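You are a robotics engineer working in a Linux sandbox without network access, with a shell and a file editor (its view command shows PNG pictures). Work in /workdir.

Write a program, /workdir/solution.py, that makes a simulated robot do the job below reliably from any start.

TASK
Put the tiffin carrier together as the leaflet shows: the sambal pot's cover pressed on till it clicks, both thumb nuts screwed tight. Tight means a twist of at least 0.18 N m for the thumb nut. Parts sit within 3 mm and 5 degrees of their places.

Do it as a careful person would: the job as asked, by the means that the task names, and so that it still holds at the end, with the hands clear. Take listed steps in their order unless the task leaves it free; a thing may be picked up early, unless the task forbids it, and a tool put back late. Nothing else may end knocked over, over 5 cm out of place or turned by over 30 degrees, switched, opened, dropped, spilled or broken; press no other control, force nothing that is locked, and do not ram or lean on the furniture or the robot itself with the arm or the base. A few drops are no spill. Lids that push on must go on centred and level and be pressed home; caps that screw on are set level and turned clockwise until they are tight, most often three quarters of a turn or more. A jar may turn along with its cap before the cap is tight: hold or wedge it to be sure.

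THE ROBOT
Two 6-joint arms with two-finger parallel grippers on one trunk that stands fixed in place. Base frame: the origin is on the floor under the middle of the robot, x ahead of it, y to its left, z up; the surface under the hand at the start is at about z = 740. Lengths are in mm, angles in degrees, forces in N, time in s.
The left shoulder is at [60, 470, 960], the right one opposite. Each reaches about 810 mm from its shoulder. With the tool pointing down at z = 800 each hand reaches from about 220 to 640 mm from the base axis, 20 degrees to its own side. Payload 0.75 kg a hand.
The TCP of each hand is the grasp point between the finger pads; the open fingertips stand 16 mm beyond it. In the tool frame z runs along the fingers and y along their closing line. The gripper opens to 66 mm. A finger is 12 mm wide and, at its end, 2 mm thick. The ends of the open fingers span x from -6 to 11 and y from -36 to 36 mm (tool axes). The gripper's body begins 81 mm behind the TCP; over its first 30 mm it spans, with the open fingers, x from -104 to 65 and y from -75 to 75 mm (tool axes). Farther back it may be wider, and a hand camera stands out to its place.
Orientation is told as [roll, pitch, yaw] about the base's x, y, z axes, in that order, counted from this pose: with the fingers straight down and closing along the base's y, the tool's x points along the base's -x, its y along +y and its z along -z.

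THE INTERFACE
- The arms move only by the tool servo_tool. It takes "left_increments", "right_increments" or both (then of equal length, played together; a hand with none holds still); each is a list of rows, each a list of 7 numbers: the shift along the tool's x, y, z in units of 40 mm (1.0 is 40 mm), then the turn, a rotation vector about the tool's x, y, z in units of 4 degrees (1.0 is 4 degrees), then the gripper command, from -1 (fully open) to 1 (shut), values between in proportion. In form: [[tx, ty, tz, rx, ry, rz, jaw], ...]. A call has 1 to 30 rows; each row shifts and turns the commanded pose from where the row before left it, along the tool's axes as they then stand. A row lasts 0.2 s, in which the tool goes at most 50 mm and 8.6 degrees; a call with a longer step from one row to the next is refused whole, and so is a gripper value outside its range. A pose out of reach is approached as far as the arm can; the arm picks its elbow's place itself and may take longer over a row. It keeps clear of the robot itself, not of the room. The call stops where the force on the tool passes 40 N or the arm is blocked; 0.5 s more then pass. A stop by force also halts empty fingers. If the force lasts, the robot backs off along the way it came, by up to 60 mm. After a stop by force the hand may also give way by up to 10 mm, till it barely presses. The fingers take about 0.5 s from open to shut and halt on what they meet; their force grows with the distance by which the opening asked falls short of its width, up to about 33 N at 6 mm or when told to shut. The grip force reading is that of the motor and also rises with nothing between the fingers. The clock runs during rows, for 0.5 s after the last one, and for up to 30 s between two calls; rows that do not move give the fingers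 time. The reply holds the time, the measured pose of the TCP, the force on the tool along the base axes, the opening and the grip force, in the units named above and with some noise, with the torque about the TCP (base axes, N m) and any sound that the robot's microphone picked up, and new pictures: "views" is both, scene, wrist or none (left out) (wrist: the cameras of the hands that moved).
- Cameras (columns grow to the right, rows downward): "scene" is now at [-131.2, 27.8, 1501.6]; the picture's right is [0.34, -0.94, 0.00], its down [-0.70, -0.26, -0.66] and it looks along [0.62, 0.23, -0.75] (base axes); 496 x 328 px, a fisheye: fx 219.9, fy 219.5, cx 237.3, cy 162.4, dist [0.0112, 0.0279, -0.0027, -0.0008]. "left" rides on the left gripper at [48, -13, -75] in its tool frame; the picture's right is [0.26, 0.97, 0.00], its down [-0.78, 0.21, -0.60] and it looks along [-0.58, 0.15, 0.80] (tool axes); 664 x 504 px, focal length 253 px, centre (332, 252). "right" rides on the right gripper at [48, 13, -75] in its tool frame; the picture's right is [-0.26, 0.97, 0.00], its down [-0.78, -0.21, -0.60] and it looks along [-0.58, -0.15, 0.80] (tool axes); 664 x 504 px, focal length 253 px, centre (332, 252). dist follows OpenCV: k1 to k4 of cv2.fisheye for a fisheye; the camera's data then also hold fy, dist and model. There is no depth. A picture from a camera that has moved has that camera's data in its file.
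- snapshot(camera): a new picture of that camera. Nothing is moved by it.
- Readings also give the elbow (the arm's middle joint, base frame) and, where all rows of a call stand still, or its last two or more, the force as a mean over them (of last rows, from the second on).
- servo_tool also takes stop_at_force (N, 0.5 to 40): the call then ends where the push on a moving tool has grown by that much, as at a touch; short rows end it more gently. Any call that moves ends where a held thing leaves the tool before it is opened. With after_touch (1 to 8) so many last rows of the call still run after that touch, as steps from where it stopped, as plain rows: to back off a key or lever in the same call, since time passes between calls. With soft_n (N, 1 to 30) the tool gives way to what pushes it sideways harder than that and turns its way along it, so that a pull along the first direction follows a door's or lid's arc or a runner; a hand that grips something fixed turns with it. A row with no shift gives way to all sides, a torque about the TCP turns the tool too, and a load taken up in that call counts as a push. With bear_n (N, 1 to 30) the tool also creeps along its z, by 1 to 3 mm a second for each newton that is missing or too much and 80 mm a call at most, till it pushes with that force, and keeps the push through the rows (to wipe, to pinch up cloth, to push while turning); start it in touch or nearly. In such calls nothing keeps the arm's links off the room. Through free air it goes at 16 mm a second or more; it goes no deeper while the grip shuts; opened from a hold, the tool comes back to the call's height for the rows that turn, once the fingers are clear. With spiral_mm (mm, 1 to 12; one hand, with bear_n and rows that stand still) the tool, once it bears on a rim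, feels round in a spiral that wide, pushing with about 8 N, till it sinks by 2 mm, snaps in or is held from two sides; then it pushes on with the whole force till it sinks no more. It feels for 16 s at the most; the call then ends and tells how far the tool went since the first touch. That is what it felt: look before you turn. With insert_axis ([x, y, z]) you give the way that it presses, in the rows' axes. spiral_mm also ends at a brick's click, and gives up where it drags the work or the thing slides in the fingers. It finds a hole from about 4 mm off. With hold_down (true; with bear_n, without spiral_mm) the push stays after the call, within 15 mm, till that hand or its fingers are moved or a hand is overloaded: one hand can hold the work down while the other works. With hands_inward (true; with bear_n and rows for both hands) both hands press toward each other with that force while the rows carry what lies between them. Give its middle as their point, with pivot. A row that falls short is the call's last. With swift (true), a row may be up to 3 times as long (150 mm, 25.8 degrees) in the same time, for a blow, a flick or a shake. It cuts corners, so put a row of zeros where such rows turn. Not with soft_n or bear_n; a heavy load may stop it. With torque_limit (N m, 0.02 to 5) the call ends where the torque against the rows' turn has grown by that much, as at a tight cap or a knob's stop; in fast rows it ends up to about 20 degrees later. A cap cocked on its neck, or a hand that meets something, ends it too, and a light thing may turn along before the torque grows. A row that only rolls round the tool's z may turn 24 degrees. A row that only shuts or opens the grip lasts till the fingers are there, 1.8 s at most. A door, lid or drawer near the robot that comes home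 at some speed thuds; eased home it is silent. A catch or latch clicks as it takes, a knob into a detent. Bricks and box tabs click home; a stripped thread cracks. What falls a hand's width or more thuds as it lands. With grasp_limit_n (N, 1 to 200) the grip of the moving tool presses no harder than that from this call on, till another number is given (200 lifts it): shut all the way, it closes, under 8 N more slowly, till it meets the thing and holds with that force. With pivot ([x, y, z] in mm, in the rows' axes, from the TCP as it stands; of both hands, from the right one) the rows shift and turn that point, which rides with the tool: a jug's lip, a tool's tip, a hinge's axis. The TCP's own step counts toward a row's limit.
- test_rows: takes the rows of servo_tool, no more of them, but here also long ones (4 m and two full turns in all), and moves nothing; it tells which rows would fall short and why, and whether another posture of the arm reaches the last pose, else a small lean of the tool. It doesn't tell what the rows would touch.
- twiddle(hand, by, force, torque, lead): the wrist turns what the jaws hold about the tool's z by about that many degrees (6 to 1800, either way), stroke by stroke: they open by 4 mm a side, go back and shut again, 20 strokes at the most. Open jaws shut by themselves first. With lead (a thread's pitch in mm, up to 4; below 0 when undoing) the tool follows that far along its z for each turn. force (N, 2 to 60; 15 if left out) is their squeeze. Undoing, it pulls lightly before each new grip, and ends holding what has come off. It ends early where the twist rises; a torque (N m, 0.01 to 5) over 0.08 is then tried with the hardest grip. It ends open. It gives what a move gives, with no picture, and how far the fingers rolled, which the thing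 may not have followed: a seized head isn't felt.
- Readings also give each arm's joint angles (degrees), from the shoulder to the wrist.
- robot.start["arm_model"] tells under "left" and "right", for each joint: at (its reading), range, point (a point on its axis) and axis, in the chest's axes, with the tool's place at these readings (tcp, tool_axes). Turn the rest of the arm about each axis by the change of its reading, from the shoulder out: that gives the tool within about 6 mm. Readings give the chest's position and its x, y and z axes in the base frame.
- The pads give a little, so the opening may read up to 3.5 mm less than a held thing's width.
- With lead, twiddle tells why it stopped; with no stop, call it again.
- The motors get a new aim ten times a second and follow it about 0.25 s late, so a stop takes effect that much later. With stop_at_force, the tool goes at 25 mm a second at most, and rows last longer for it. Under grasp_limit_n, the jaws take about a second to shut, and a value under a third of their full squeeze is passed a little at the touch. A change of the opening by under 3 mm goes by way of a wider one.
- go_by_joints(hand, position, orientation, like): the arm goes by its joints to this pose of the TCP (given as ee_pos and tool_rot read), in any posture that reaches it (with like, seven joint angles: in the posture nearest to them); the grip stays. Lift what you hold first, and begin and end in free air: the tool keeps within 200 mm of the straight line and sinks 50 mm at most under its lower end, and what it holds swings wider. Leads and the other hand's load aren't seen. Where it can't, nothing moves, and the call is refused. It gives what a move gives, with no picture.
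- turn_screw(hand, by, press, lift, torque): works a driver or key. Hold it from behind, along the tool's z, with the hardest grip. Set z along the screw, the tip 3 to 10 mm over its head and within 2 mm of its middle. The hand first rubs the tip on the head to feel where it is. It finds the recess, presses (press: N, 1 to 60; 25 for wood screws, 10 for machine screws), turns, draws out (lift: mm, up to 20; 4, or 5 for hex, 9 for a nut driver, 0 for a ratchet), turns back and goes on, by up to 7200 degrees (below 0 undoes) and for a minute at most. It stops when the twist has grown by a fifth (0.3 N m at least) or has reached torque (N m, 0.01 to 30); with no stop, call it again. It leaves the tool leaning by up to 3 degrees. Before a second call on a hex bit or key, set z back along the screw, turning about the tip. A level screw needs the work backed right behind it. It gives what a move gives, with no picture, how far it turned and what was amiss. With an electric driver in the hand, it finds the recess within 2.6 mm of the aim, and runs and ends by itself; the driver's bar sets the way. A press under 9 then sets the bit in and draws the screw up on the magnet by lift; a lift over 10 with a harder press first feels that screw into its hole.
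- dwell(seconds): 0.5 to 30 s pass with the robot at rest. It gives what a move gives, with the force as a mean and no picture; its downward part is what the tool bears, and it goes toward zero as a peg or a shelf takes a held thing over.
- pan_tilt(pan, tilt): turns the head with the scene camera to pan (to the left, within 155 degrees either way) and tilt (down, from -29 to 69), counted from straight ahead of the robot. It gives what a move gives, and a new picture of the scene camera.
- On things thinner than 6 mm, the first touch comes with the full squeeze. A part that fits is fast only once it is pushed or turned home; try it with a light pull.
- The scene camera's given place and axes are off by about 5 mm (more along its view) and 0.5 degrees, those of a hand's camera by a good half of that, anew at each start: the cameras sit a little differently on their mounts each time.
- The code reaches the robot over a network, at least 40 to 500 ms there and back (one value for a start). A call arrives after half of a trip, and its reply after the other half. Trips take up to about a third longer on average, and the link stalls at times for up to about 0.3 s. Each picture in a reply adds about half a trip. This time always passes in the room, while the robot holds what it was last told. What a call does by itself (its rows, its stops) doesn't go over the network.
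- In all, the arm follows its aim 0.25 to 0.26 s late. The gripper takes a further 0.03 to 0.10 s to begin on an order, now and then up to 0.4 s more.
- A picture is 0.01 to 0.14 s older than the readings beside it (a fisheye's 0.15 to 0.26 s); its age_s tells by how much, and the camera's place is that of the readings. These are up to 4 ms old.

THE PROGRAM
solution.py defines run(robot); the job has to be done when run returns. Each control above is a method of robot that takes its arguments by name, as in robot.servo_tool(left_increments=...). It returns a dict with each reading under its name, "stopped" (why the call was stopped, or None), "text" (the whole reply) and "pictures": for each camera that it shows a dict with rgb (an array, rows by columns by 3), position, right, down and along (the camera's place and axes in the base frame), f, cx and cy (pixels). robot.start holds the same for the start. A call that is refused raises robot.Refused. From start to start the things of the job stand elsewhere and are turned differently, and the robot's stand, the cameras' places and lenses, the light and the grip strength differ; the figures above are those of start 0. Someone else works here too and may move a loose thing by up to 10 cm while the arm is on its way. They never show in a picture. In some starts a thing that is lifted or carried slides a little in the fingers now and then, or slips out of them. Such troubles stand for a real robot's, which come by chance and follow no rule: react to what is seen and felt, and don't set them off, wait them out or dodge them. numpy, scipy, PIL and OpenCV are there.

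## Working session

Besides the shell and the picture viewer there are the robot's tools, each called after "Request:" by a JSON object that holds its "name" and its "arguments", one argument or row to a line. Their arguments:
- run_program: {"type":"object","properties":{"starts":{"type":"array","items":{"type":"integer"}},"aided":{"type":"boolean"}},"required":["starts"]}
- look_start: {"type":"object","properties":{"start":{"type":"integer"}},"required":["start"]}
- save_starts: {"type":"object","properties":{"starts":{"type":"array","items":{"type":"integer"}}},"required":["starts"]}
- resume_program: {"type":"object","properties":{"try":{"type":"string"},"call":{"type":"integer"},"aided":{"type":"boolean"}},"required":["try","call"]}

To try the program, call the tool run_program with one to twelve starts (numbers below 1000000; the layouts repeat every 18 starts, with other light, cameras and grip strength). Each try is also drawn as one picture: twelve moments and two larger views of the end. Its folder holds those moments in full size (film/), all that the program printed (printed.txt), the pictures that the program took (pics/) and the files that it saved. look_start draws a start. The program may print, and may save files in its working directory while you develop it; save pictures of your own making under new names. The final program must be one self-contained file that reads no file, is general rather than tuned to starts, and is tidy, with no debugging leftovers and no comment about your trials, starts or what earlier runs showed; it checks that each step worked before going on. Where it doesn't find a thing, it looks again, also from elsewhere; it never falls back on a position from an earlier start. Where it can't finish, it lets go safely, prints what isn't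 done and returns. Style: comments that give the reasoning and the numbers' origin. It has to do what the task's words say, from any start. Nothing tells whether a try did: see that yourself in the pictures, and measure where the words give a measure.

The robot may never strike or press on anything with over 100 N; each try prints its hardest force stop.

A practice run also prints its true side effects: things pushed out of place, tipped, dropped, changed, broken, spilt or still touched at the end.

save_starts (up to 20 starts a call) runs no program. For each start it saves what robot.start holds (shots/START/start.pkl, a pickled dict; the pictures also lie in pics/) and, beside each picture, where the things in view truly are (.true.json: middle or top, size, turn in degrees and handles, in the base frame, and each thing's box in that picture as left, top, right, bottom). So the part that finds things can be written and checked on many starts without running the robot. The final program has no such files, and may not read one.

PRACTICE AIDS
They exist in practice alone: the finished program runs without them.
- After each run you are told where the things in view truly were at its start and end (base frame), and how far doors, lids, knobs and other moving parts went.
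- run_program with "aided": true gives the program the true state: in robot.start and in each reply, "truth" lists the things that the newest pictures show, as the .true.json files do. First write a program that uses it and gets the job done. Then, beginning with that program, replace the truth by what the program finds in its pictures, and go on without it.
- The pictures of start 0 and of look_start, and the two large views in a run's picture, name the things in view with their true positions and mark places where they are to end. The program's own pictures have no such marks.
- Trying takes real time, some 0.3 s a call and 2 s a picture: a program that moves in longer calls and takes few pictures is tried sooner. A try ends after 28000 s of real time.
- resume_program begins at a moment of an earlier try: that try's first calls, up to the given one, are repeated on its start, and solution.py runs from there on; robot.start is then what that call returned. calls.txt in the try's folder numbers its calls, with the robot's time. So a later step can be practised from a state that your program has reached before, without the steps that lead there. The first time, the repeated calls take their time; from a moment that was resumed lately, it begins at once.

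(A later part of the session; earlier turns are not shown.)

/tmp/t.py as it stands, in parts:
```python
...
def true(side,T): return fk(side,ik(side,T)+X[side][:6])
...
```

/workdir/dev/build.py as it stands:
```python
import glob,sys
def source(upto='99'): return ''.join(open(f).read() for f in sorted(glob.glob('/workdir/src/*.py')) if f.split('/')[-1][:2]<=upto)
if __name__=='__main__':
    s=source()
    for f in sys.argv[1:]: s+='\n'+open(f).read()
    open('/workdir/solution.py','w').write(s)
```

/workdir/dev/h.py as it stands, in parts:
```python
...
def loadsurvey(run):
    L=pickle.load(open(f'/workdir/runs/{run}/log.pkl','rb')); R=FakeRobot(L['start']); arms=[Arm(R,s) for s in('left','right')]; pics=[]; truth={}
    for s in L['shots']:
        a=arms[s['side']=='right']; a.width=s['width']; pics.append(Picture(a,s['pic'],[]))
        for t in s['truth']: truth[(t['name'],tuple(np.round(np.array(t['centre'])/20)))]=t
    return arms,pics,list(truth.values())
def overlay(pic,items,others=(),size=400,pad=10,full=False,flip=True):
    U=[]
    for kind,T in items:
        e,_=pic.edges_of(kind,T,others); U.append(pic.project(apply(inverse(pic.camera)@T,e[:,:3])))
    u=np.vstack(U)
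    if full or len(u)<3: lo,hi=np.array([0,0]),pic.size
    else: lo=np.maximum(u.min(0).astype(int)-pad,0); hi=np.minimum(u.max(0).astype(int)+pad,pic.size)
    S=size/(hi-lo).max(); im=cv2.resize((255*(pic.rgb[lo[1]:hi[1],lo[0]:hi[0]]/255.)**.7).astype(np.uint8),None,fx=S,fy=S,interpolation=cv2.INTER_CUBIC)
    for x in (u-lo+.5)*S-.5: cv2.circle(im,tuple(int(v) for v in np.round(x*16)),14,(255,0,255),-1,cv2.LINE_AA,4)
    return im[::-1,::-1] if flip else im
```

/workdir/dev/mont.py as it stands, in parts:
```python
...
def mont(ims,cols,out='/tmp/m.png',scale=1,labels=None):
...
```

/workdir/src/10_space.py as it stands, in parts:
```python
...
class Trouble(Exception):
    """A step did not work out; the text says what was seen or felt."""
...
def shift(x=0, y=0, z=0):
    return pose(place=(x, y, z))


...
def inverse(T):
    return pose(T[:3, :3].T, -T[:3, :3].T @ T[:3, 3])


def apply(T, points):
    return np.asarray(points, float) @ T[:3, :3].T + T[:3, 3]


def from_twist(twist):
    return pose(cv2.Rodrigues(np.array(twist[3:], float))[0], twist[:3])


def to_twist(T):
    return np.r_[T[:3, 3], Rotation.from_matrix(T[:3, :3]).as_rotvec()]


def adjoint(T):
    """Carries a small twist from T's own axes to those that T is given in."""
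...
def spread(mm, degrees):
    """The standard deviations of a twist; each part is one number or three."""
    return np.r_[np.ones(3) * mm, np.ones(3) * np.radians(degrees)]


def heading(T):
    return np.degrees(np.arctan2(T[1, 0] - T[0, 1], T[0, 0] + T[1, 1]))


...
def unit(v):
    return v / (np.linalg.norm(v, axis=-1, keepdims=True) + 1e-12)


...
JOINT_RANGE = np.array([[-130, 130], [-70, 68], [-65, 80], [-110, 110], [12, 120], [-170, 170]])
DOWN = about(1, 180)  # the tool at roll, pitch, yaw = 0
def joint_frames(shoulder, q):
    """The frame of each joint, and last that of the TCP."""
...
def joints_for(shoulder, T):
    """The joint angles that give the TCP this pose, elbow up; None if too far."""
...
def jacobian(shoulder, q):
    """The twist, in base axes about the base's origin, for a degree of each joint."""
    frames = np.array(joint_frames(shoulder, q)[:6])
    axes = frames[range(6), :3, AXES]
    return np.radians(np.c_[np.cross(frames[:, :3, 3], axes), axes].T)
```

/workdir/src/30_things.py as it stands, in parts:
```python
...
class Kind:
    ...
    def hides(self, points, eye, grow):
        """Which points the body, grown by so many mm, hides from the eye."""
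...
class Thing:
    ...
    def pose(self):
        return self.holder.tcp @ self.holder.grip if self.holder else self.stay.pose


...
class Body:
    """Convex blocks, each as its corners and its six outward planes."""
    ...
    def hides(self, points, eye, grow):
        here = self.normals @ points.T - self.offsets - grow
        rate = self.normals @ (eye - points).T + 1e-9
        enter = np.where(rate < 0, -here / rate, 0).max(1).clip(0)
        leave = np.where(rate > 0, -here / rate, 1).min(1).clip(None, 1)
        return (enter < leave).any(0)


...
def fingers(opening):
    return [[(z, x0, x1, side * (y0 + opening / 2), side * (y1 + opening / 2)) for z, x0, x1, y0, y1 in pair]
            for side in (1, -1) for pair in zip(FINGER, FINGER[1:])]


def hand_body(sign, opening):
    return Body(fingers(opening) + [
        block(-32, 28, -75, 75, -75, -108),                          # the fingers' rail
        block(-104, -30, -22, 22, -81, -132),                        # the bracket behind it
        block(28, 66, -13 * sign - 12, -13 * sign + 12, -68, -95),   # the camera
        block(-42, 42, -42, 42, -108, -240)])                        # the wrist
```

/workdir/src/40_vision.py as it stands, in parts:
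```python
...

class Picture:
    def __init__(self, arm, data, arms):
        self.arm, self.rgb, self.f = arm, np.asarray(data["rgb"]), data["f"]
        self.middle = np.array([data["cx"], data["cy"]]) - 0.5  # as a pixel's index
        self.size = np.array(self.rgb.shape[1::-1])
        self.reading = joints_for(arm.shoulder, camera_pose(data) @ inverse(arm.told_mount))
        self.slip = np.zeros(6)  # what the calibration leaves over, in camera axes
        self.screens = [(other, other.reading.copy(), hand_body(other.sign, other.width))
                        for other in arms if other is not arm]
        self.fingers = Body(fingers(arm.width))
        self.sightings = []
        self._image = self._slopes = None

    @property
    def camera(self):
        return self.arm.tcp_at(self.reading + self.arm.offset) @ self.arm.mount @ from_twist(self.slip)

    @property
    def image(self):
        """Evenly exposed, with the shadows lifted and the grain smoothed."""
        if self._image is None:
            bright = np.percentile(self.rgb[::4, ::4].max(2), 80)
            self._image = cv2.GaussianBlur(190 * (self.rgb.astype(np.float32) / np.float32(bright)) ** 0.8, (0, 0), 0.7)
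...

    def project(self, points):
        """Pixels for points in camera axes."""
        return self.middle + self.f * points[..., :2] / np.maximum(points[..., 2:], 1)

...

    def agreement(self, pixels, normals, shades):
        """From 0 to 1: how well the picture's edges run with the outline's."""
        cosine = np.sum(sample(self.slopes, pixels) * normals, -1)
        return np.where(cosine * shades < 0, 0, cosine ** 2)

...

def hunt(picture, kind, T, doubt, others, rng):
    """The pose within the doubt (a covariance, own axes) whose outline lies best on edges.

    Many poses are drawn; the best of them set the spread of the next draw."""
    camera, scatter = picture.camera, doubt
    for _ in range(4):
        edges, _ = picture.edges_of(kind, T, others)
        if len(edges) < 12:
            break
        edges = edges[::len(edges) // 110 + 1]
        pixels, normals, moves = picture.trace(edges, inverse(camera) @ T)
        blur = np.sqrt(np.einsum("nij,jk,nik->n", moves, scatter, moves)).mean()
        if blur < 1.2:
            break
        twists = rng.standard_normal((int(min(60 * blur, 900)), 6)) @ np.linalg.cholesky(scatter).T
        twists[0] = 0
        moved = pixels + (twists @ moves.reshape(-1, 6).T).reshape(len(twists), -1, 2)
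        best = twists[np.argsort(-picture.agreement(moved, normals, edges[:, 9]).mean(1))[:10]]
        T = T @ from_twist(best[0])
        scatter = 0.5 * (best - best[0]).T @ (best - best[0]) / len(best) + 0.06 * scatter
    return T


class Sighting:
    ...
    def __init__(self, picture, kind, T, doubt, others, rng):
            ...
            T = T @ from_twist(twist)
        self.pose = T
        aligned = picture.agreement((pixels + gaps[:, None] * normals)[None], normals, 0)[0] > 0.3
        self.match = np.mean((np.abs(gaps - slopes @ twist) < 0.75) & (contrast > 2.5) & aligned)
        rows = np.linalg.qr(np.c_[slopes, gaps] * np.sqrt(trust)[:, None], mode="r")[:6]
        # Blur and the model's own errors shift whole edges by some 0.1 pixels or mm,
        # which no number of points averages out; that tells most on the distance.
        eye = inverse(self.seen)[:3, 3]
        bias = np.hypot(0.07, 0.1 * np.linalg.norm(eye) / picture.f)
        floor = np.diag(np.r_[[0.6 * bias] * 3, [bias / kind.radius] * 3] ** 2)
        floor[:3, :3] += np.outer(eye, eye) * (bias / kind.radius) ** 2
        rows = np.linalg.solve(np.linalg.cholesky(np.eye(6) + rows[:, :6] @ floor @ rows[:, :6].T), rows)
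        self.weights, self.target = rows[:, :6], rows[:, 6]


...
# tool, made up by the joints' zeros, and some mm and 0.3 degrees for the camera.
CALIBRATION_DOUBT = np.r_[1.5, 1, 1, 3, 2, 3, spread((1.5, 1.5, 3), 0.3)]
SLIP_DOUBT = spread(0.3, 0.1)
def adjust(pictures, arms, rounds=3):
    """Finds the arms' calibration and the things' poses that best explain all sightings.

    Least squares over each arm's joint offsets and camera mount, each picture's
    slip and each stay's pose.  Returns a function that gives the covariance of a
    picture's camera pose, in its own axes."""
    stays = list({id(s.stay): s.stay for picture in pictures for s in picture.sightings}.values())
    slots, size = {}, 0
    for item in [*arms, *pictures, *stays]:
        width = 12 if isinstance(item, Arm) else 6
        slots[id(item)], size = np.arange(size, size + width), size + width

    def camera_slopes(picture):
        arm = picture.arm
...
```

View /workdir/start0/pics/000_scene.png

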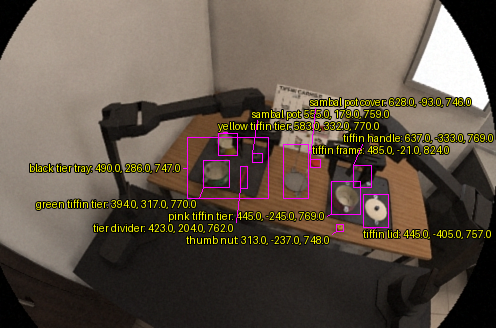

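```bash
cd /workdir; cat dev/mont.py; cat > /tmp/a.py <<'E'
exec(open('/workdir/dev/h.py').read())
arms,pics,truth=loadsurvey('006_start0')
mont([p.rgb[::-1,::-1] for p in pics],6) if False else None
ims=[cv2.resize(p.rgb[::-1,::-1],None,fx=.5,fy=.5,interpolation=cv2.INTER_AREA) for p in pics]
print(len(ims))
rows=[np.hstack(ims[i:i+6]) for i in range(0,18,6)]
cv2.imwrite('/tmp/m.png',np.vstack(rows)[:,:,::-1])
for t in truth: print(t)
E
python3 /tmp/a.py; ls /tmp/*.pkl; cat dev/probe2.py
```

```text
import sys,pickle,numpy as np,cv2
def mont(ims,cols,out='/tmp/m.png',scale=1,labels=None):
    ims=[cv2.resize(np.ascontiguousarray(i),None,fx=scale,fy=scale,interpolation=cv2.INTER_CUBIC if scale>1 else cv2.INTER_AREA) for i in ims]
    h=max(i.shape[0] for i in ims);w=max(i.shape[1] for i in ims); rows=-(-len(ims)//cols)
    W=np.zeros((rows*h,cols*w,3),np.uint8)
    for k,i in enumerate(ims):
        if i.ndim==2: i=np.dstack([i]*3)
        i=i.copy()
        if labels is not None: cv2.putText(i,str(labels[k]),(4,16),0,.55,(0,255,255),1,cv2.LINE_AA)
        W[k//cols*h:k//cols*h+i.shape[0],k%cols*w:k%cols*w+i.shape[1]]=i
    cv2.imwrite(out,W[...,::-1])
def plot(x,y,size=(240,200),lines=True,title=''):
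    x=np.asarray(x,float);Y=np.asarray(y,float).reshape(len(x),-1); im=np.full((size[1],size[0],3),255,np.uint8)
    lo=np.array([x.min(),Y.min()]);hi=np.array([x.max(),Y.max()]); f=lambda p:((np.array(p)-lo)/(hi-lo+1e-9)*[size[0]-20,-(size[1]-40)]+[10,size[1]-18]).astype(np.int32)
    z=f([0,0]); cv2.line(im,(int(z[0]),0),(int(z[0]),size[1]),(200,200,200)); cv2.line(im,(0,int(z[1])),(size[0],int(z[1])),(200,200,200))
    for k,c in zip(range(Y.shape[1]),[(200,0,0),(0,150,0),(0,0,220),(200,150,0),(150,0,150),(0,150,150)]):
        P=f(np.c_[x,Y[:,k]])
        if lines: cv2.polylines(im,[P],False,tuple(int(v*.4+150) for v in c),1,cv2.LINE_AA)
        for p in P: cv2.circle(im,(int(p[0]),int(p[1])),1,c,-1)
    cv2.putText(im,'%s y %.2f..%.2f'%(title,lo[1],hi[1]),(3,12),0,.4,(0,0,0),1,cv2.LINE_AA); cv2.putText(im,'x %.2f..%.2f'%(lo[0],hi[0]),(3,size[1]-4),0,.4,(0,0,0),1,cv2.LINE_AA); cv2.rectangle(im,(0,0),(size[0]-1,size[1]-1),(0,0,0))
    return im
18
{'name': 'tiffin frame', 'centre': [485.0, -21.0, 824.0], 'size': [160.0, 110.0, 169.0], 'yaw': -161.0, 'tilt': 0, 'foot_top_z': [740.0, 909.0]}
{'name': 'green tiffin tier', 'centre': [394.0, 317.0, 770.0], 'size': [157.0, 110.0, 51.0], 'yaw': 161.0, 'tilt': 1, 'foot_top_z': [743.0, 798.0]}
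{'name': 'yellow tiffin tier', 'centre': [583.0, 332.0, 770.0], 'size': [157.0, 110.0, 51.0], 'yaw': 177.0, 'tilt': 1, 'foot_top_z': [743.0, 798.0]}
{'name': 'pink tiffin tier', 'centre': [445.0, -245.0, 769.0], 'size': [157.0, 110.0, 51.0], 'yaw': 180.0, 'tilt': 0, 'foot_top_z': [744.0, 795.0]}
{'name': 'tier divider', 'centre': [423.0, 204.0, 762.0], 'size': [3.0, 101.0, 37.0], 'yaw': -88.0, 'tilt': 0, 'foot_top_z': [744.0, 781.0]}
{'name': 'sambal pot', 'centre': [555.0, 179.0, 759.0], 'size': [44.0, 44.0, 30.0], 'yaw': 168.0, 'tilt': 0, 'foot_top_z': [744.0, 774.0]}
{'name': 'tiffin lid', 'centre': [445.0, -405.0, 757.0], 'size': [157.0, 110.0, 26.0], 'yaw': 180.0, 'tilt': 0, 'foot_top_z': [744.0, 769.0]}
{'name': 'tiffin handle', 'centre': [637.0, -333.0, 769.0], 'size': [157.0, 18.0, 53.0], 'yaw': 34.0, 'tilt': 2, 'foot_top_z': [740.0, 798.0]}
{'name': 'sambal pot cover', 'centre': [628.0, -93.0, 746.0], 'size': [50.0, 50.0, 12.0], 'yaw': 173.0, 'tilt': 0, 'foot_top_z': [740.0, 751.0]}
{'name': 'thumb nut', 'centre': [328.0, 175.0, 748.0], 'size': [26.0, 26.0, 16.0], 'yaw': 121.0, 'tilt': 0, 'foot_top_z': [740.0, 756.0]}
{'name': 'thumb nut', 'centre': [313.0, -237.0, 748.0], 'size': [26.0, 26.0, 16.0], 'yaw': -114.0, 'tilt': 0, 'foot_top_z': [740.0, 756.0]}
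{'name': 'black tier tray', 'centre': [490.0, 286.0, 747.0], 'size': [320.0, 300.0, 14.0], 'yaw': -88.0, 'tilt': 0, 'foot_top_z': [740.0, 754.0]}
{'name': 'black lid tray', 'centre': [500.0, -330.0, 745.0], 'size': [320.0, 300.0, 11.0], 'yaw': -90.0, 'tilt': 0, 'foot_top_z': [740.0, 751.0]}
{'name': 'tiffin leaflet', 'centre': [780.0, -40.0, 873.0], 'size': [420.0, 193.0, 265.0], 'yaw': -90.0, 'tilt': 0, 'foot_top_z': [740.0, 1005.0]}
/tmp/S_004_start4.pkl
/tmp/S_005_start13.pkl
/tmp/S_005_start2.pkl
/tmp/Vt.pkl
/tmp/X2.pkl
/tmp/cal6.pkl
/tmp/fit_005_start13.pkl
/tmp/fit_005_start2.pkl
import pickle,time,os
def run(robot):
    k=int(os.getcwd().split('start')[-1])%6; a=Arm(robot,'left'); log=[]; rng=np.random.default_rng(k)
    T=shift(330,100,1000)@DOWN
    a.take_reading(robot.go_by_joints(hand='left',position=[330,100,1000],orientation=[0,0,0])); a.command=joints_for(a.shoulder,T); c0=a.command.copy()
    def go(c,n=1,rest=1,tag=''):
        c1=a.command.copy(); a.play([c1+(c-c1)*(i+1)/n for i in range(n)],rest=rest); log.append((tag,c.copy(),a.reading.copy(),{k:v for k,v in a.reply.items() if k not in('text','pictures','truth')}))
    e=np.eye(6)[k]; amp=[1,1.6,1.6,.8,.8,1][k]
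    for v in np.r_[np.arange(0,1,.05),np.arange(1,-1,-.05),np.arange(-1,1.01,.05)]: go(c0+e*v*amp,rest=0,tag='ramp')
    for i in range(50):
        go(a.command+e*rng.choice([-1,1])*rng.choice([.5,1,1.5,2,4])*amp*.7-(a.command-c0)*.2,n=rng.choice([1,3,6]),rest=0,tag='step'); go(a.command,rest=0,tag='still')
    for i in range(15): go(a.command,rest=4,tag='creep')
    pickle.dump(log,open('log.pkl','wb'))
```

View /tmp/m.png

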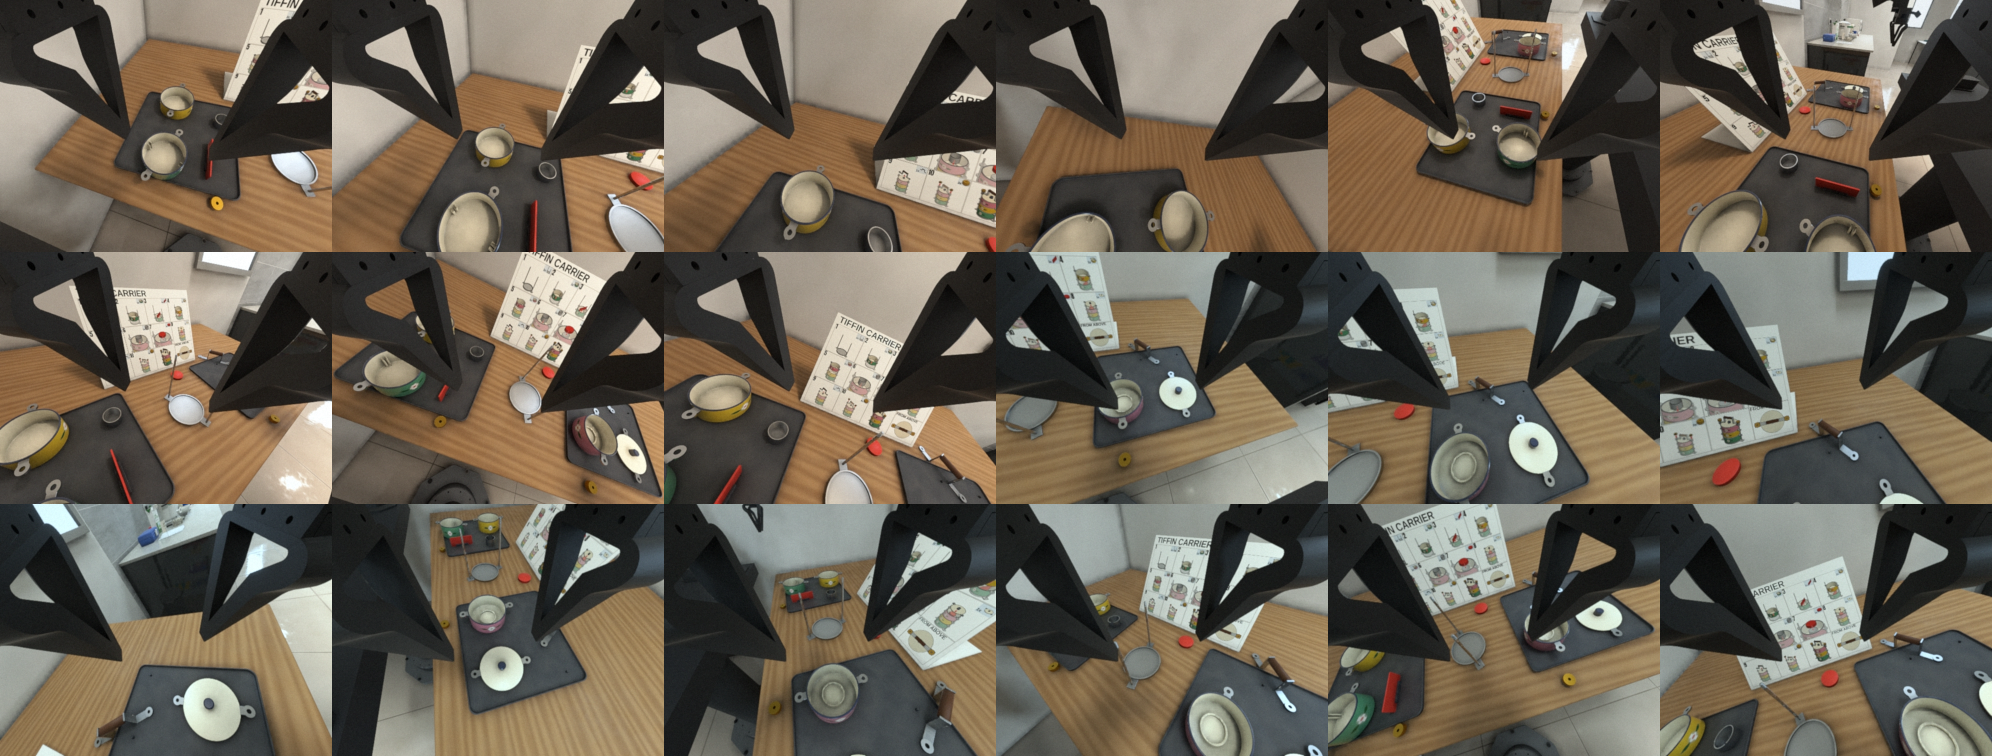

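```bash
cd /workdir; cat > /tmp/a.py <<'E'
exec(open('/workdir/dev/h.py').read())
for f in ['004_start4','005_start2','005_start13']:
    S=pickle.load(open(f'/tmp/S_{f}.pkl','rb')); print(f,type(S),len(S), S[0].keys() if isinstance(S,list) else S.keys())
    s=S[0]; print({k:(type(v),getattr(v,'shape',None)) for k,v in s.items()})
    ims=[cv2.resize((s['pic'] if 'pic' in s else s)['rgb'][::-1,::-1],None,fx=.3,fy=.3,interpolation=cv2.INTER_AREA) for s in S]
    mont(ims,10,f'/tmp/m_{f}.png',labels=list(range(len(ims))))
E
python3 /tmp/a.py; cat dev/cal.py | head -40
```

```text
004_start4 <class 'list'> 19 dict_keys(['side', 'name', 'pic', 'T', 'cmd', 'truth', 'C'])
{'side': (<class 'str'>, None), 'name': (<class 'str'>, None), 'pic': (<class 'dict'>, None), 'T': (<class 'numpy.ndarray'>, (4, 4)), 'cmd': (<class 'numpy.ndarray'>, (4, 4)), 'truth': (<class 'list'>, None), 'C': (<class 'numpy.ndarray'>, (4, 4))}
005_start2 <class 'list'> 45 dict_keys(['side', 'name', 'kind', 'pic', 'T', 'cmd', 'truth', 'last', 'C'])
{'side': (<class 'str'>, None), 'name': (<class 'str'>, None), 'kind': (<class 'str'>, None), 'pic': (<class 'dict'>, None), 'T': (<class 'numpy.ndarray'>, (4, 4)), 'cmd': (<class 'numpy.ndarray'>, (4, 4)), 'truth': (<class 'list'>, None), 'last': (<class 'dict'>, None), 'C': (<class 'numpy.ndarray'>, (4, 4))}
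005_start13 <class 'list'> 43 dict_keys(['side', 'name', 'kind', 'pic', 'T', 'cmd', 'truth', 'last', 'C'])
{'side': (<class 'str'>, None), 'name': (<class 'str'>, None), 'kind': (<class 'str'>, None), 'pic': (<class 'dict'>, None), 'T': (<class 'numpy.ndarray'>, (4, 4)), 'cmd': (<class 'numpy.ndarray'>, (4, 4)), 'truth': (<class 'list'>, None), 'last': (<class 'dict'>, None), 'C': (<class 'numpy.ndarray'>, (4, 4))}
import sys; sys.path.insert(0,'/workdir/dev')
from mods import *
def grav(side,q):
    T,P,A=fk(side,q,True); w=P[3]; e=P[2]; s=P[1]
    ms=[(0.79,s+(e-s)*.69,1),(0.32,e+(w-e)*.35,2),(0.41,e+(w-e)*.84,3),(.3,w+T[:3,2]*55,4),(.75,w+T[:3,2]*105+T[:3,0]*-20,5)]
    tau=np.zeros(6)
    for m,c,k in ms:
        for j in range(k+1): tau[j]+=A[j]@np.cross(c-P[j],[0,0,-9.81*m])/1000
    return tau
def lg(T): return np.r_[T[:3,3],Rot.from_matrix(T[:3,:3]).as_rotvec()]
def calib(D,side,terms,show=False):
    names=sorted({d['name'] for d in D})
    for d in D:
        d['q']=ik(side,d['T']); d['tau']=grav(side,d['q']); d['X']=inv(d['T'])@d['cam']; d['lag']=ik(side,d['cmd'])-d['q']
        S=np.linalg.inv(d['H'])+np.diag([.2**2]*3+[.001**2]*3); d['L']=np.linalg.cholesky(np.linalg.inv(S)).T
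    pri=np.r_[[2]*6,[2]*3,[.005]*3,[1 if 'flex' in terms else 1e-6]*6,[1 if 'back' in terms else 1e-6]*6,[1 if 'lag' in terms else 1e-6]*6,[5 if 'geo' in terms else 1e-6]*3,[.02 if 'geo' in terms else 1e-6]*3,[.05 if 'gain' in terms else 1e-6]*6,np.tile([.4,.4,.4,.003,.003,.006],len(names))]
    def pred(x,d):
        q=d['q']+x[:6]+x[12:18]*d['tau']+x[18:24]*np.tanh(d['tau']/.03)+x[24:30]*np.tanh(d['lag']/.2)+x[36:42]*np.degrees(np.sin(np.radians(d['q'])))
        B=T_(np.eye(3),SH[side]); k=42+6*names.index(d['name'])
        return inv(B@se3(x[30:36])@inv(B)@fk(side,q)@d['X']@se3(x[6:12]))@d['O']@se3(x[k:k+6])
    def res(z): 
        x=z*pri; return np.concatenate([d['L']@lg(inv(d['Tco'])@pred(x,d)) for d in D]+[z])
    s=least_squares(res,np.zeros(len(pri)),loss='soft_l1',f_scale=2,max_nfev=15); x=s.x*pri
    R=np.array([lg(inv(d['Tco'])@pred(x,d)) for d in D]); R[:,3:]*=57.3
    print(side,terms,'cost %.0f'%s.cost,'n',len(D),'rms',R.std(0))
    print('   dq',x[:6],'cam',x[6:9],x[9:12]*57.3,*[f'{n} {x[k:k+6]}' for n,k in (('flex',12),('back',18),('lag',24),('geo',30),('gain',36)) if n in terms])
    if show:
        for d,r in zip(D,R): print(d['i'],np.round(d['q']),d['tau'],r)
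    return x
if __name__=='__main__':
  A=pickle.load(open('/tmp/fit_005_start2.pkl','rb'))
  for side in ['left','right']:
    D=[d for d in A if d['side']==side and d['kind']=='rand' and d['inl']>.7]
    for terms in [[],['flex'],['flex','back'],['flex','back','lag'],['flex','geo'],['flex','gain']]: calib(D,side,terms)
```

View /tmp/m_005_start2.png

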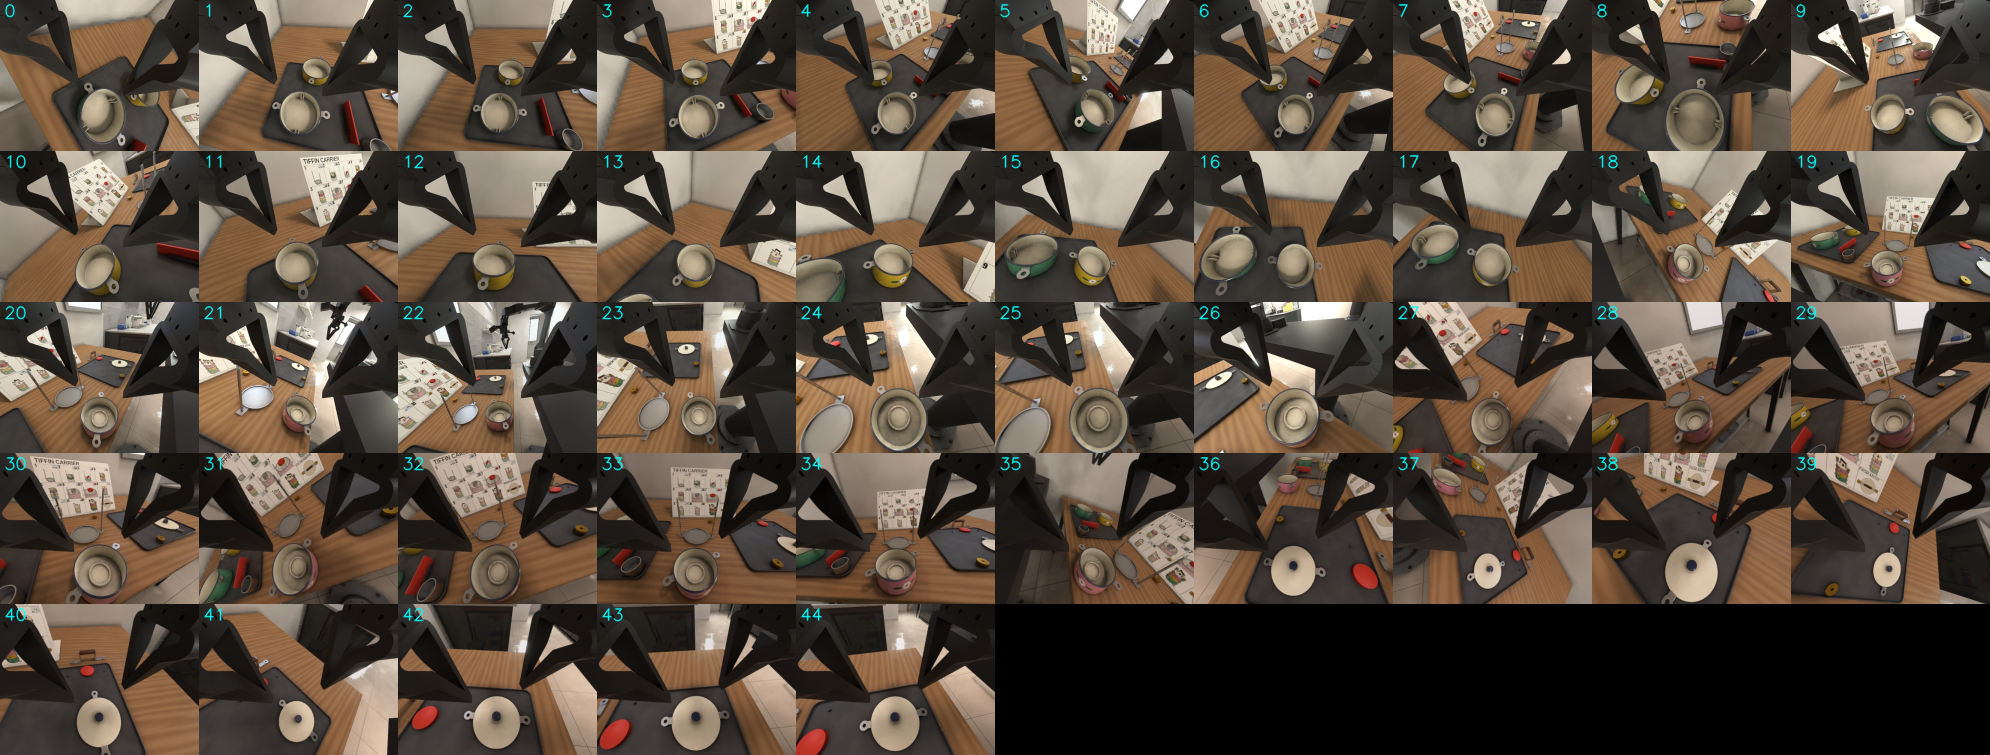

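View /tmp/m_004_start4.png

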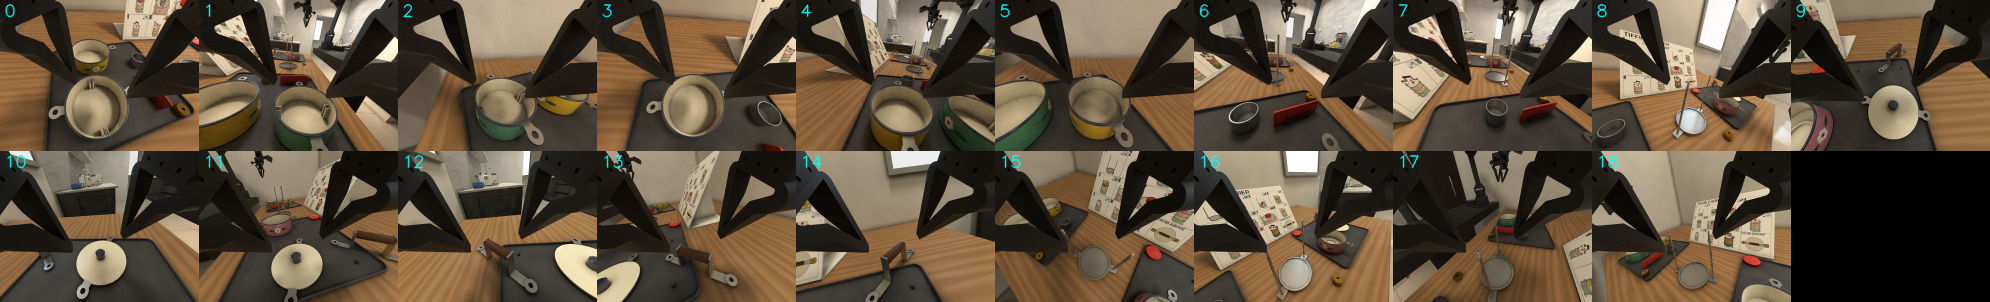

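```bash
cd /workdir; cat > /tmp/a.py <<'E'
exec(open('/workdir/dev/h.py').read())
import json
L={}
for k in range(18):
    if k<12: _,_,T=loadsurvey(f'006_start{k}')
    else:
        T={}
        for f in glob.glob(f'shots/{k}/pics/*.true.json'):
            J=json.load(open(f)); J=J if isinstance(J,list) else J.get('things',J)
            for t in J: T[(t['name'],tuple(np.round(np.array(t['centre'])/20)))]=t
        T=list(T.values())
    L[k]=T
    s=''
    for t in sorted(T,key=lambda t:t['name']):
        if 'tray' in t['name'] or 'leaf' in t['name']: continue
        c=np.array(t['centre']); d=min(np.hypot(c[0]-60,c[1]-470),np.hypot(c[0]-60,c[1]+470))
        n=t['name'].replace('tiffin','').replace('sambal','').replace('tier','').replace('thumb','').replace('pot cover','cov').strip()[:4]
        s+=f" {n}({c[0]:.0f},{c[1]:.0f}){d:.0f}" if d>540 else ''
    print(k,len(T),s)
pickle.dump(L,open('/tmp/layouts.pkl','wb'))
E
python3 /tmp/a.py
```

```text
0 14  pot(555,179)574 cov(628,-93)682 fram(485,-21)618 hand(637,-333)593 yell(583,332)541
1 14  nut(624,302)588 fram(489,-38)609 hand(616,-328)574
2 14  cov(608,-338)564 nut(624,-39)710 fram(496,44)610 hand(682,-347)634
3 14  pot(582,-9)696 nut(355,8)548 nut(588,-151)617 fram(458,-64)569 hand(705,-366)653
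4 14  cov(581,-197)588 fram(431,-37)570 hand(604,-440)545
5 14  cov(514,-94)589 nut(471,-36)598 hand(713,-198)707
6 14  pot(558,28)666 nut(742,-287)706 fram(455,-40)584
7 14  pot(620,268)595 cov(365,12)550 nut(608,-99)662 fram(492,24)621
8 14  cov(690,-283)657 nut(520,142)565 fram(369,-22)544 hand(611,-380)558
9 14  nut(507,61)606 fram(413,-20)572
10 14  cov(578,60)661 fram(451,9)604 hand(601,-340)556
11 14  pot(720,268)690 fram(448,24)591
12 14  pot(568,-60)653 cov(562,-172)584 nut(496,70)592 nut(647,-336)602
13 14  cov(685,-228)670 nut(669,321)627 nut(565,87)634
14 14  pot(508,124)566 cov(677,-339)631 fram(460,-53)578
15 12  pot(631,226)621 cov(627,-348)580 nut(453,68)562 fram(593,-46)681 hand(667,-487)607 yell(635,374)583
16 12  cov(659,-180)666 nut(652,121)687 fram(427,59)551 hand(604,-394)549 yell(623,410)566
17 13  cov(553,64)639 nut(542,125)593 nut(604,-380)551 hand(490,-84)578
```

```bash
cd /workdir; cat > src/20_arm.py <<'E'


# ----------------------------------------------------------------------------
# Moving an arm
# ----------------------------------------------------------------------------

OPEN = 66.0
# A moving joint trails its command by this many degrees (its friction over its
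# stiffness), and gravity pulls the shoulder and elbow down by the second set.
# Both were measured by driving each joint to and fro.
DEAD_BAND = np.array([0.23, 0.7, 0.38, 0.12, 0.1, 0.36])
SAG = np.array([0, -0.9, -0.55, 0, 0, 0])


class Arm:
    """One arm.  All poses and joint angles are true ones: readings plus `offset`."""

    def __init__(self, robot, side):
        self.robot, self.side = robot, side
        self.sign = 1 if side == "left" else -1
        self.shoulder = np.array([60.0, 470.0 * self.sign, 960.0])
        self.offset = np.zeros(6)      # true minus read joint angles, found by adjust()
        self.sag = SAG.copy()          # command minus reading in the middle of the dead band
        self.opening = OPEN            # as commanded
        self.held = self.grip = None   # the thing in the hand and its pose in tool axes
        self.heard = ""
        self.take_reading(robot.start)
        self.command = self.reading.copy()
        picture = robot.start["pictures"][side]
        self.focal, self.size = picture["f"], np.array(np.shape(picture["rgb"])[1::-1])
        self.middle = np.array([picture["cx"], picture["cy"]]) - 0.5  # as a pixel's index
        self.told_mount = inverse(self.tcp_at(self.reading)) @ camera_pose(picture)
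        self.mount = self.told_mount.copy()

    def take_reading(self, reply):
        turn = Rotation.from_euler("xyz", reply[self.side + "_tool_rot"], degrees=True).as_matrix()
        self.reading = joints_for(self.shoulder, pose(turn, reply[self.side + "_ee_pos"]) @ DOWN)
        self.width = reply[self.side + "_grip_width"]
        self.reply = reply

    @property
    def q(self):
        return self.reading + self.offset

    @property
    def tcp(self):
        return self.tcp_at(self.q)

    def tcp_at(self, q):
        return joint_frames(self.shoulder, q)[-1]

    def reach(self, T, spare=0):
        """The joint angles for this pose if they lie `spare` degrees within range."""
        q = joints_for(self.shoulder, T)
        if q is not None and np.all(np.abs(q - self.offset - JOINT_RANGE.mean(1)) < np.ptp(JOINT_RANGE, axis=1) / 2 - spare):
            return q
        return None

    def anchor(self):
        """Rows are steps from the robot's own aim.  Only this call tells where that aim is."""
        self.command = self.reading + self.sag
        T = self.tcp_at(self.command)
        angles = Rotation.from_matrix((T @ DOWN)[:3, :3]).as_euler("xyz", degrees=True)
        self.take_reading(self.robot.go_by_joints(hand=self.side, position=T[:3, 3].tolist(), orientation=angles.tolist()))

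    def play(self, commands, rest=0, **options):
        """Sends joint commands as rows, one each, and `rest` rows that stand still."""
        jaw = 1 - 2 * self.opening / OPEN
        poses = [self.tcp_at(c) for c in [self.command, *commands]]
        steps = [to_twist(inverse(a) @ b) / spread(40, 4) for a, b in zip(poses, poses[1:])]
        rows = [[*map(float, step), jaw] for step in steps + [np.zeros(6)] * rest]
        for first in range(0, len(rows), 30):
            self.take_reading(self.robot.servo_tool(**{self.side + "_increments": rows[first:first + 30]}, **options))
            self.heard += self.reply["text"]
            if self.reply["stopped"]:
                self.forget_command()
                raise Trouble(f"the {self.side} arm was stopped: {self.reply['stopped']}")
        if len(commands):
            self.command = commands[-1]

    def forget_command(self):
        """After the robot has set its own aim, that aim is about where the arm is."""
        self.command = self.reading + self.sag

    def follow(self, way, pace=30, touching=False):
        """Goes through these joint angles, at most `pace` mm and a fifth as many degrees a row.

        A joint that is to turn is led by its dead band, so that it starts at once and
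        ends on the spot; one that is to stay is put in the band's middle, where the
        noise of its aim does not stir it.  In free air the lag that is left shows the sag."""
        commands = []
        for a, b in zip([self.q, *way], way):
            sense = np.sign(b - a) * (np.abs(b - a) > 0.02)
            probes = [self.tcp_at(a + (b - a) * t) for t in np.linspace(0, 1, 7)]
            size = np.max([np.linalg.norm(to_twist(inverse(u) @ v).reshape(2, 3), axis=1)
                           for u, v in zip(probes, probes[1:])], axis=0) * 6
            count = int(max(size[0], 5 * np.degrees(size[1])) / pace) + 1
            commands += [a + (b - a) * (k + 1) / count - self.offset + self.sag + DEAD_BAND * sense for k in range(count)]
        self.play(commands, rest=1)
        if not touching:
            lag = self.command - self.reading - self.sag - DEAD_BAND * sense
            self.sag = self.sag + 0.5 * np.abs(sense) * np.clip(lag, -1, 1)

    def miss(self, goal, point=(0, 0, 0)):
        """How far a point of the tool is from its place at the goal, and the turn left."""
        now = self.tcp
        return np.r_[apply(goal, point) - apply(now, point), to_twist(goal @ inverse(now))[3:]]

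    def line(self, start, goal, step=15):
        """Joint angles along the straight way between two poses; None if out of reach."""
        twist = to_twist(inverse(start) @ goal)
        count = int(np.linalg.norm(twist[:3]) / step) + 1
        way = [joints_for(self.shoulder, start @ from_twist(twist * (k + 1) / count)) for k in range(count)]
        return None if any(q is None for q in way) else np.array(way)

    def steer(self, goal, point=(0, 0, 0), pace=15, touching=False):
        """One straight move to the goal.

        The three big joints stick and cannot be turned by a hair.  Where that would
        be needed they stay, and the wrist, which follows better, brings `point`
        (tool axes) to its place sideways and sets the heading."""
        way = self.line(self.tcp, goal)
        if way is None:
            raise Trouble(f"a place is out of the {self.side} arm's reach")
        turn = way[-1] - self.q
        change = np.where((np.abs(turn) < [0.1, 0.2, 0.25, 0, 0, 0]), -turn, 0)
        J = (adjoint(shift(*-apply(goal, point))) @ jacobian(self.shoulder, way[-1]))[[0, 1, 5]] * [[1], [1], [100]]
        change[3:] = -np.linalg.solve(J[:, 3:].T @ J[:, 3:] + 0.02 * np.eye(3), J[:, 3:].T @ J @ change)
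        self.follow(list(way + change * (np.arange(len(way))[:, None] + 1) / len(way)), pace, touching)

    def settle(self, goal, point=(0, 0, 0), within=0.5, height=2.0, touching=False):
        """Steers till the point is `within` so many mm sideways and `height` in height.
        A move scatters by about 0.8 mm sideways and 2.5 mm in height, so this takes a few."""
        for _ in range(10):
            miss = self.miss(goal, point)
            if max(np.hypot(*miss[:2]), 60 * abs(miss[5]), 25 * np.hypot(*miss[3:5])) < within and abs(miss[2]) < height:
                return
            self.steer(goal, point, touching=touching)

    def set_opening(self, opening):
        self.opening = float(np.clip(opening, 0, OPEN))
        self.play([], rest=3)


def camera_pose(picture):
    u, _, v = np.linalg.svd(np.transpose([picture["right"], picture["down"], picture["along"]]))
    return pose(u @ v, picture["position"])
E
python3 - <<'E'
s=open('/workdir/src/40_vision.py').read()
a=s.index('class Picture:'); b=s.index('def hunt(')
new='''class View:
    """What a hand's camera has before it at these joint readings."""

    def __init__(self, arm, reading, arms):
        self.arm, self.reading = arm, reading
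        self.slip = np.zeros(6)  # what the calibration leaves over, in camera axes
        self.screens = [(other, other.reading.copy(), hand_body(other.sign, other.width))
                        for other in arms if other is not arm]
        self.fingers = Body(fingers(arm.width))

    @property
    def camera(self):
        return self.arm.tcp_at(self.reading + self.arm.offset) @ self.arm.mount @ from_twist(self.slip)

    def project(self, points):
        """Pixels for points in camera axes."""
        return self.arm.middle + self.arm.focal * points[..., :2] / np.maximum(points[..., 2:], 1)

    def shows(self, points, others):
        """Which points (base axes) lie in the picture, not behind a hand or one of `others`."""
        camera = self.camera
        eye, local = camera[:3, 3], apply(inverse(camera), points)
        pixels = self.project(local)
        free = (local[:, 2] > 15) & np.all((pixels > 4) & (pixels < self.arm.size - 5), axis=1)
        bodies = [(camera @ inverse(self.arm.mount), self.fingers, 0.5)]
        bodies += [(arm.tcp_at(reading + arm.offset), body, 1) for arm, reading, body in self.screens]
        rays = unit(points - eye)
        for other in others:
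            # Only things near a line of sight are worth the full test.
            toward = other.pose[:3, 3] - eye
            if np.any(toward @ toward - (rays @ toward) ** 2 < other.kind.radius ** 2 + other.kind.height ** 2):
                bodies.append((other.pose, other.kind, 0.5))
        for T, body, grow in bodies:
            if free.any():
                back = inverse(T)
                free[free] = ~body.hides(apply(back, points[free]), apply(back, eye), grow)
        return free

    def edges_of(self, kind, T, others):
        """The outline's points that can be seen with the thing at T, and their share of it."""
        eye = apply(inverse(T), self.camera[:3, 3])
        edges = kind.edges(eye)
        edges = edges[~kind.hides(edges[:, :3], eye, -0.6)]
        free = self.shows(apply(T, edges[:, :3]), others)
        return edges[free], free.sum() / max(len(free), 1)

    def trace(self, edges, seen):
        """For edge points of a thing at `seen` (camera axes): their pixels, the normals
        there, and how the pixels move with a twist of the thing in its own axes."""
        points = apply(seen, edges[:, :3])
        lens = np.zeros((len(edges), 2, 3))
        lens[:, 0, 0] = lens[:, 1, 1] = 1
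        lens[:, :, 2] = -points[:, :2] / points[:, 2:]
        lens = lens @ seen[:3, :3] * (self.arm.focal / points[:, 2])[:, None, None]
        along, outward = (np.einsum("nij,nj->ni", lens, edges[:, k:k + 3]) for k in (3, 6))
        normals = unit(along)[:, ::-1] * [1, -1]
        normals *= np.where(np.sum(normals * outward, 1, keepdims=True) < 0, -1, 1)
        return self.project(points), normals, np.concatenate([lens, np.cross(edges[:, None, :3], lens)], 2)


class Picture(View):
    def __init__(self, arm, data, arms):
        super().__init__(arm, joints_for(arm.shoulder, camera_pose(data) @ inverse(arm.told_mount)), arms)
        self.rgb, self.sightings = np.asarray(data["rgb"]), []
        self._image = self._slopes = None

'''
old=s[a:b]
i=old.index('    @property\n    def image'); j=old.index('    def project')
k=old.index('    def agreement')
s=s[:a]+new+old[i:j]+old[k:]+s[b:]
s=s.replace('picture.f)','picture.arm.focal)').replace('spread((1.5, 1.5, 3), 0.3)','spread((2.5, 2.5, 3.5), 0.3)')
s=s.replace('''slip and each stay's pose.  Returns a function that gives the covariance of a
    picture's camera pose, in its own axes."""''','''slip and each stay's pose."""''')
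open('/workdir/src/40_vision.py','w').write(s)
h=open('/workdir/dev/h.py').read().replace('pic.size','pic.arm.size'); open('/workdir/dev/h.py','w').write(h)
E
python3 - <<'E'
import pickle,numpy as np
S=pickle.load(open('/tmp/S_004_start4.pkl','rb'))
L=pickle.load(open('/workdir/runs/006_start0/log.pkl','rb'))
print(L['start']['arm_model'])
print(L['start']['text'][:1500])
E
```

```text
{'left': {'at': [51.1, 12.76, 0.0, 80.42, 0.07, 88.12, 50.89], 'range': [[-175.0, 175.0], [-104.0, 70.0], [0.0, 0.0], [2.0, 178.0], [-175.0, 175.0], [-105.0, 126.0], [-175.0, 175.0]], 'point': [[60.0, 470.0, -48.0], [60.0, 470.0, 0.0], [60.0, 470.0, 0.0], [138.1, 373.2, 279.4], [263.5, 217.8, 268.3], [326.2, 140.1, 262.8], [324.6, 141.9, 158.1]], 'axis': [[0.0, 0.0, -1.0], [0.7783, 0.6279, 0.0], [0.0, 0.0, 0.0], [0.7783, 0.6279, 0.0], [-0.627, 0.7771, 0.0554], [0.7782, 0.628, -0.0011], [0.0151, -0.0169, 0.9997]], 'slides': [False, False, False, False, False, False, False], 'tcp': [323.2, 143.5, 63.1], 'tool_axes': [[-0.9999, 0.0028, 0.0144], [0.003, 0.9999, 0.0169], [-0.0143, 0.0169, -0.9998]]}, 'right': {'at': [59.75, 8.92, 0.0, 74.42, 0.06, 97.85, 59.5], 'range': [[-175.0, 175.0], [-104.0, 70.0], [0.0, 0.0], [2.0, 178.0], [-175.0, 175.0], [-105.0, 126.0], [-175.0, 175.0]], 'point': [[60.0, -470.0, -48.1], [60.0, -470.0, 0.0], [60.0, -470.0, 0.0], [113.1, -379.0, 287.1], [213.2, -207.4, 310.4], [263.2, -121.6, 322.0], [262.0, -123.5, 217.2]], 'axis': [[0.0, 0.0, 1.0], [-0.8638, 0.5038, 0.0], [0.0, 0.0, 0.0], [-0.8638, 0.5038, 0.0], [0.5004, 0.858, 0.1161], [-0.8639, 0.5037, 0.0011], [-0.0114, -0.0174, -0.9998]], 'slides': [False, False, False, False, False, False, False], 'tcp': [261.0, -125.1, 122.3], 'tool_axes': [[-0.9999, -0.0036, 0.0107], [-0.0038, 0.9998, -0.0173], [-0.0106, -0.0174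, -0.9998]]}}
t: 0.0
left_ee_pos: [323.0, 143.5, 1023.2]
left_tool_rot: [1.0, 0.8, -0.2]
left_wrist_force: [0.5, -0.1, -0.5]
left_ft_torque: [0.01, 0.04, 0.02]
left_grip_width: 66.1
left_finger_force: 0.0
left_joint angles: [51.1, 12.8, 0.0, 80.4, 0.1, 88.1, 50.9]
left_elbow: [138.0, 373.0, 1238.8]
right_ee_pos: [261.1, -125.1, 1082.3]
right_tool_rot: [-1.0, 0.6, 0.2]
right_wrist_force: [-0.6, -0.1, 0.4]
right_ft_torque: [0.0, 0.02, 0.01]
right_grip_width: 66.1
right_finger_force: 0.1
right_joint angles: [59.7, 8.9, 0.0, 74.4, 0.1, 97.9, 59.5]
right_elbow: [113.1, -379.0, 1247.1]
chest position: [0.2, 0.1, 960.2]
chest axes: [[1.0, 0.0, 0.0], [0.0, 1.0, 0.0], [0.0, 0.0, 1.0]]
head pan, tilt: [20.1, 48.5]
```

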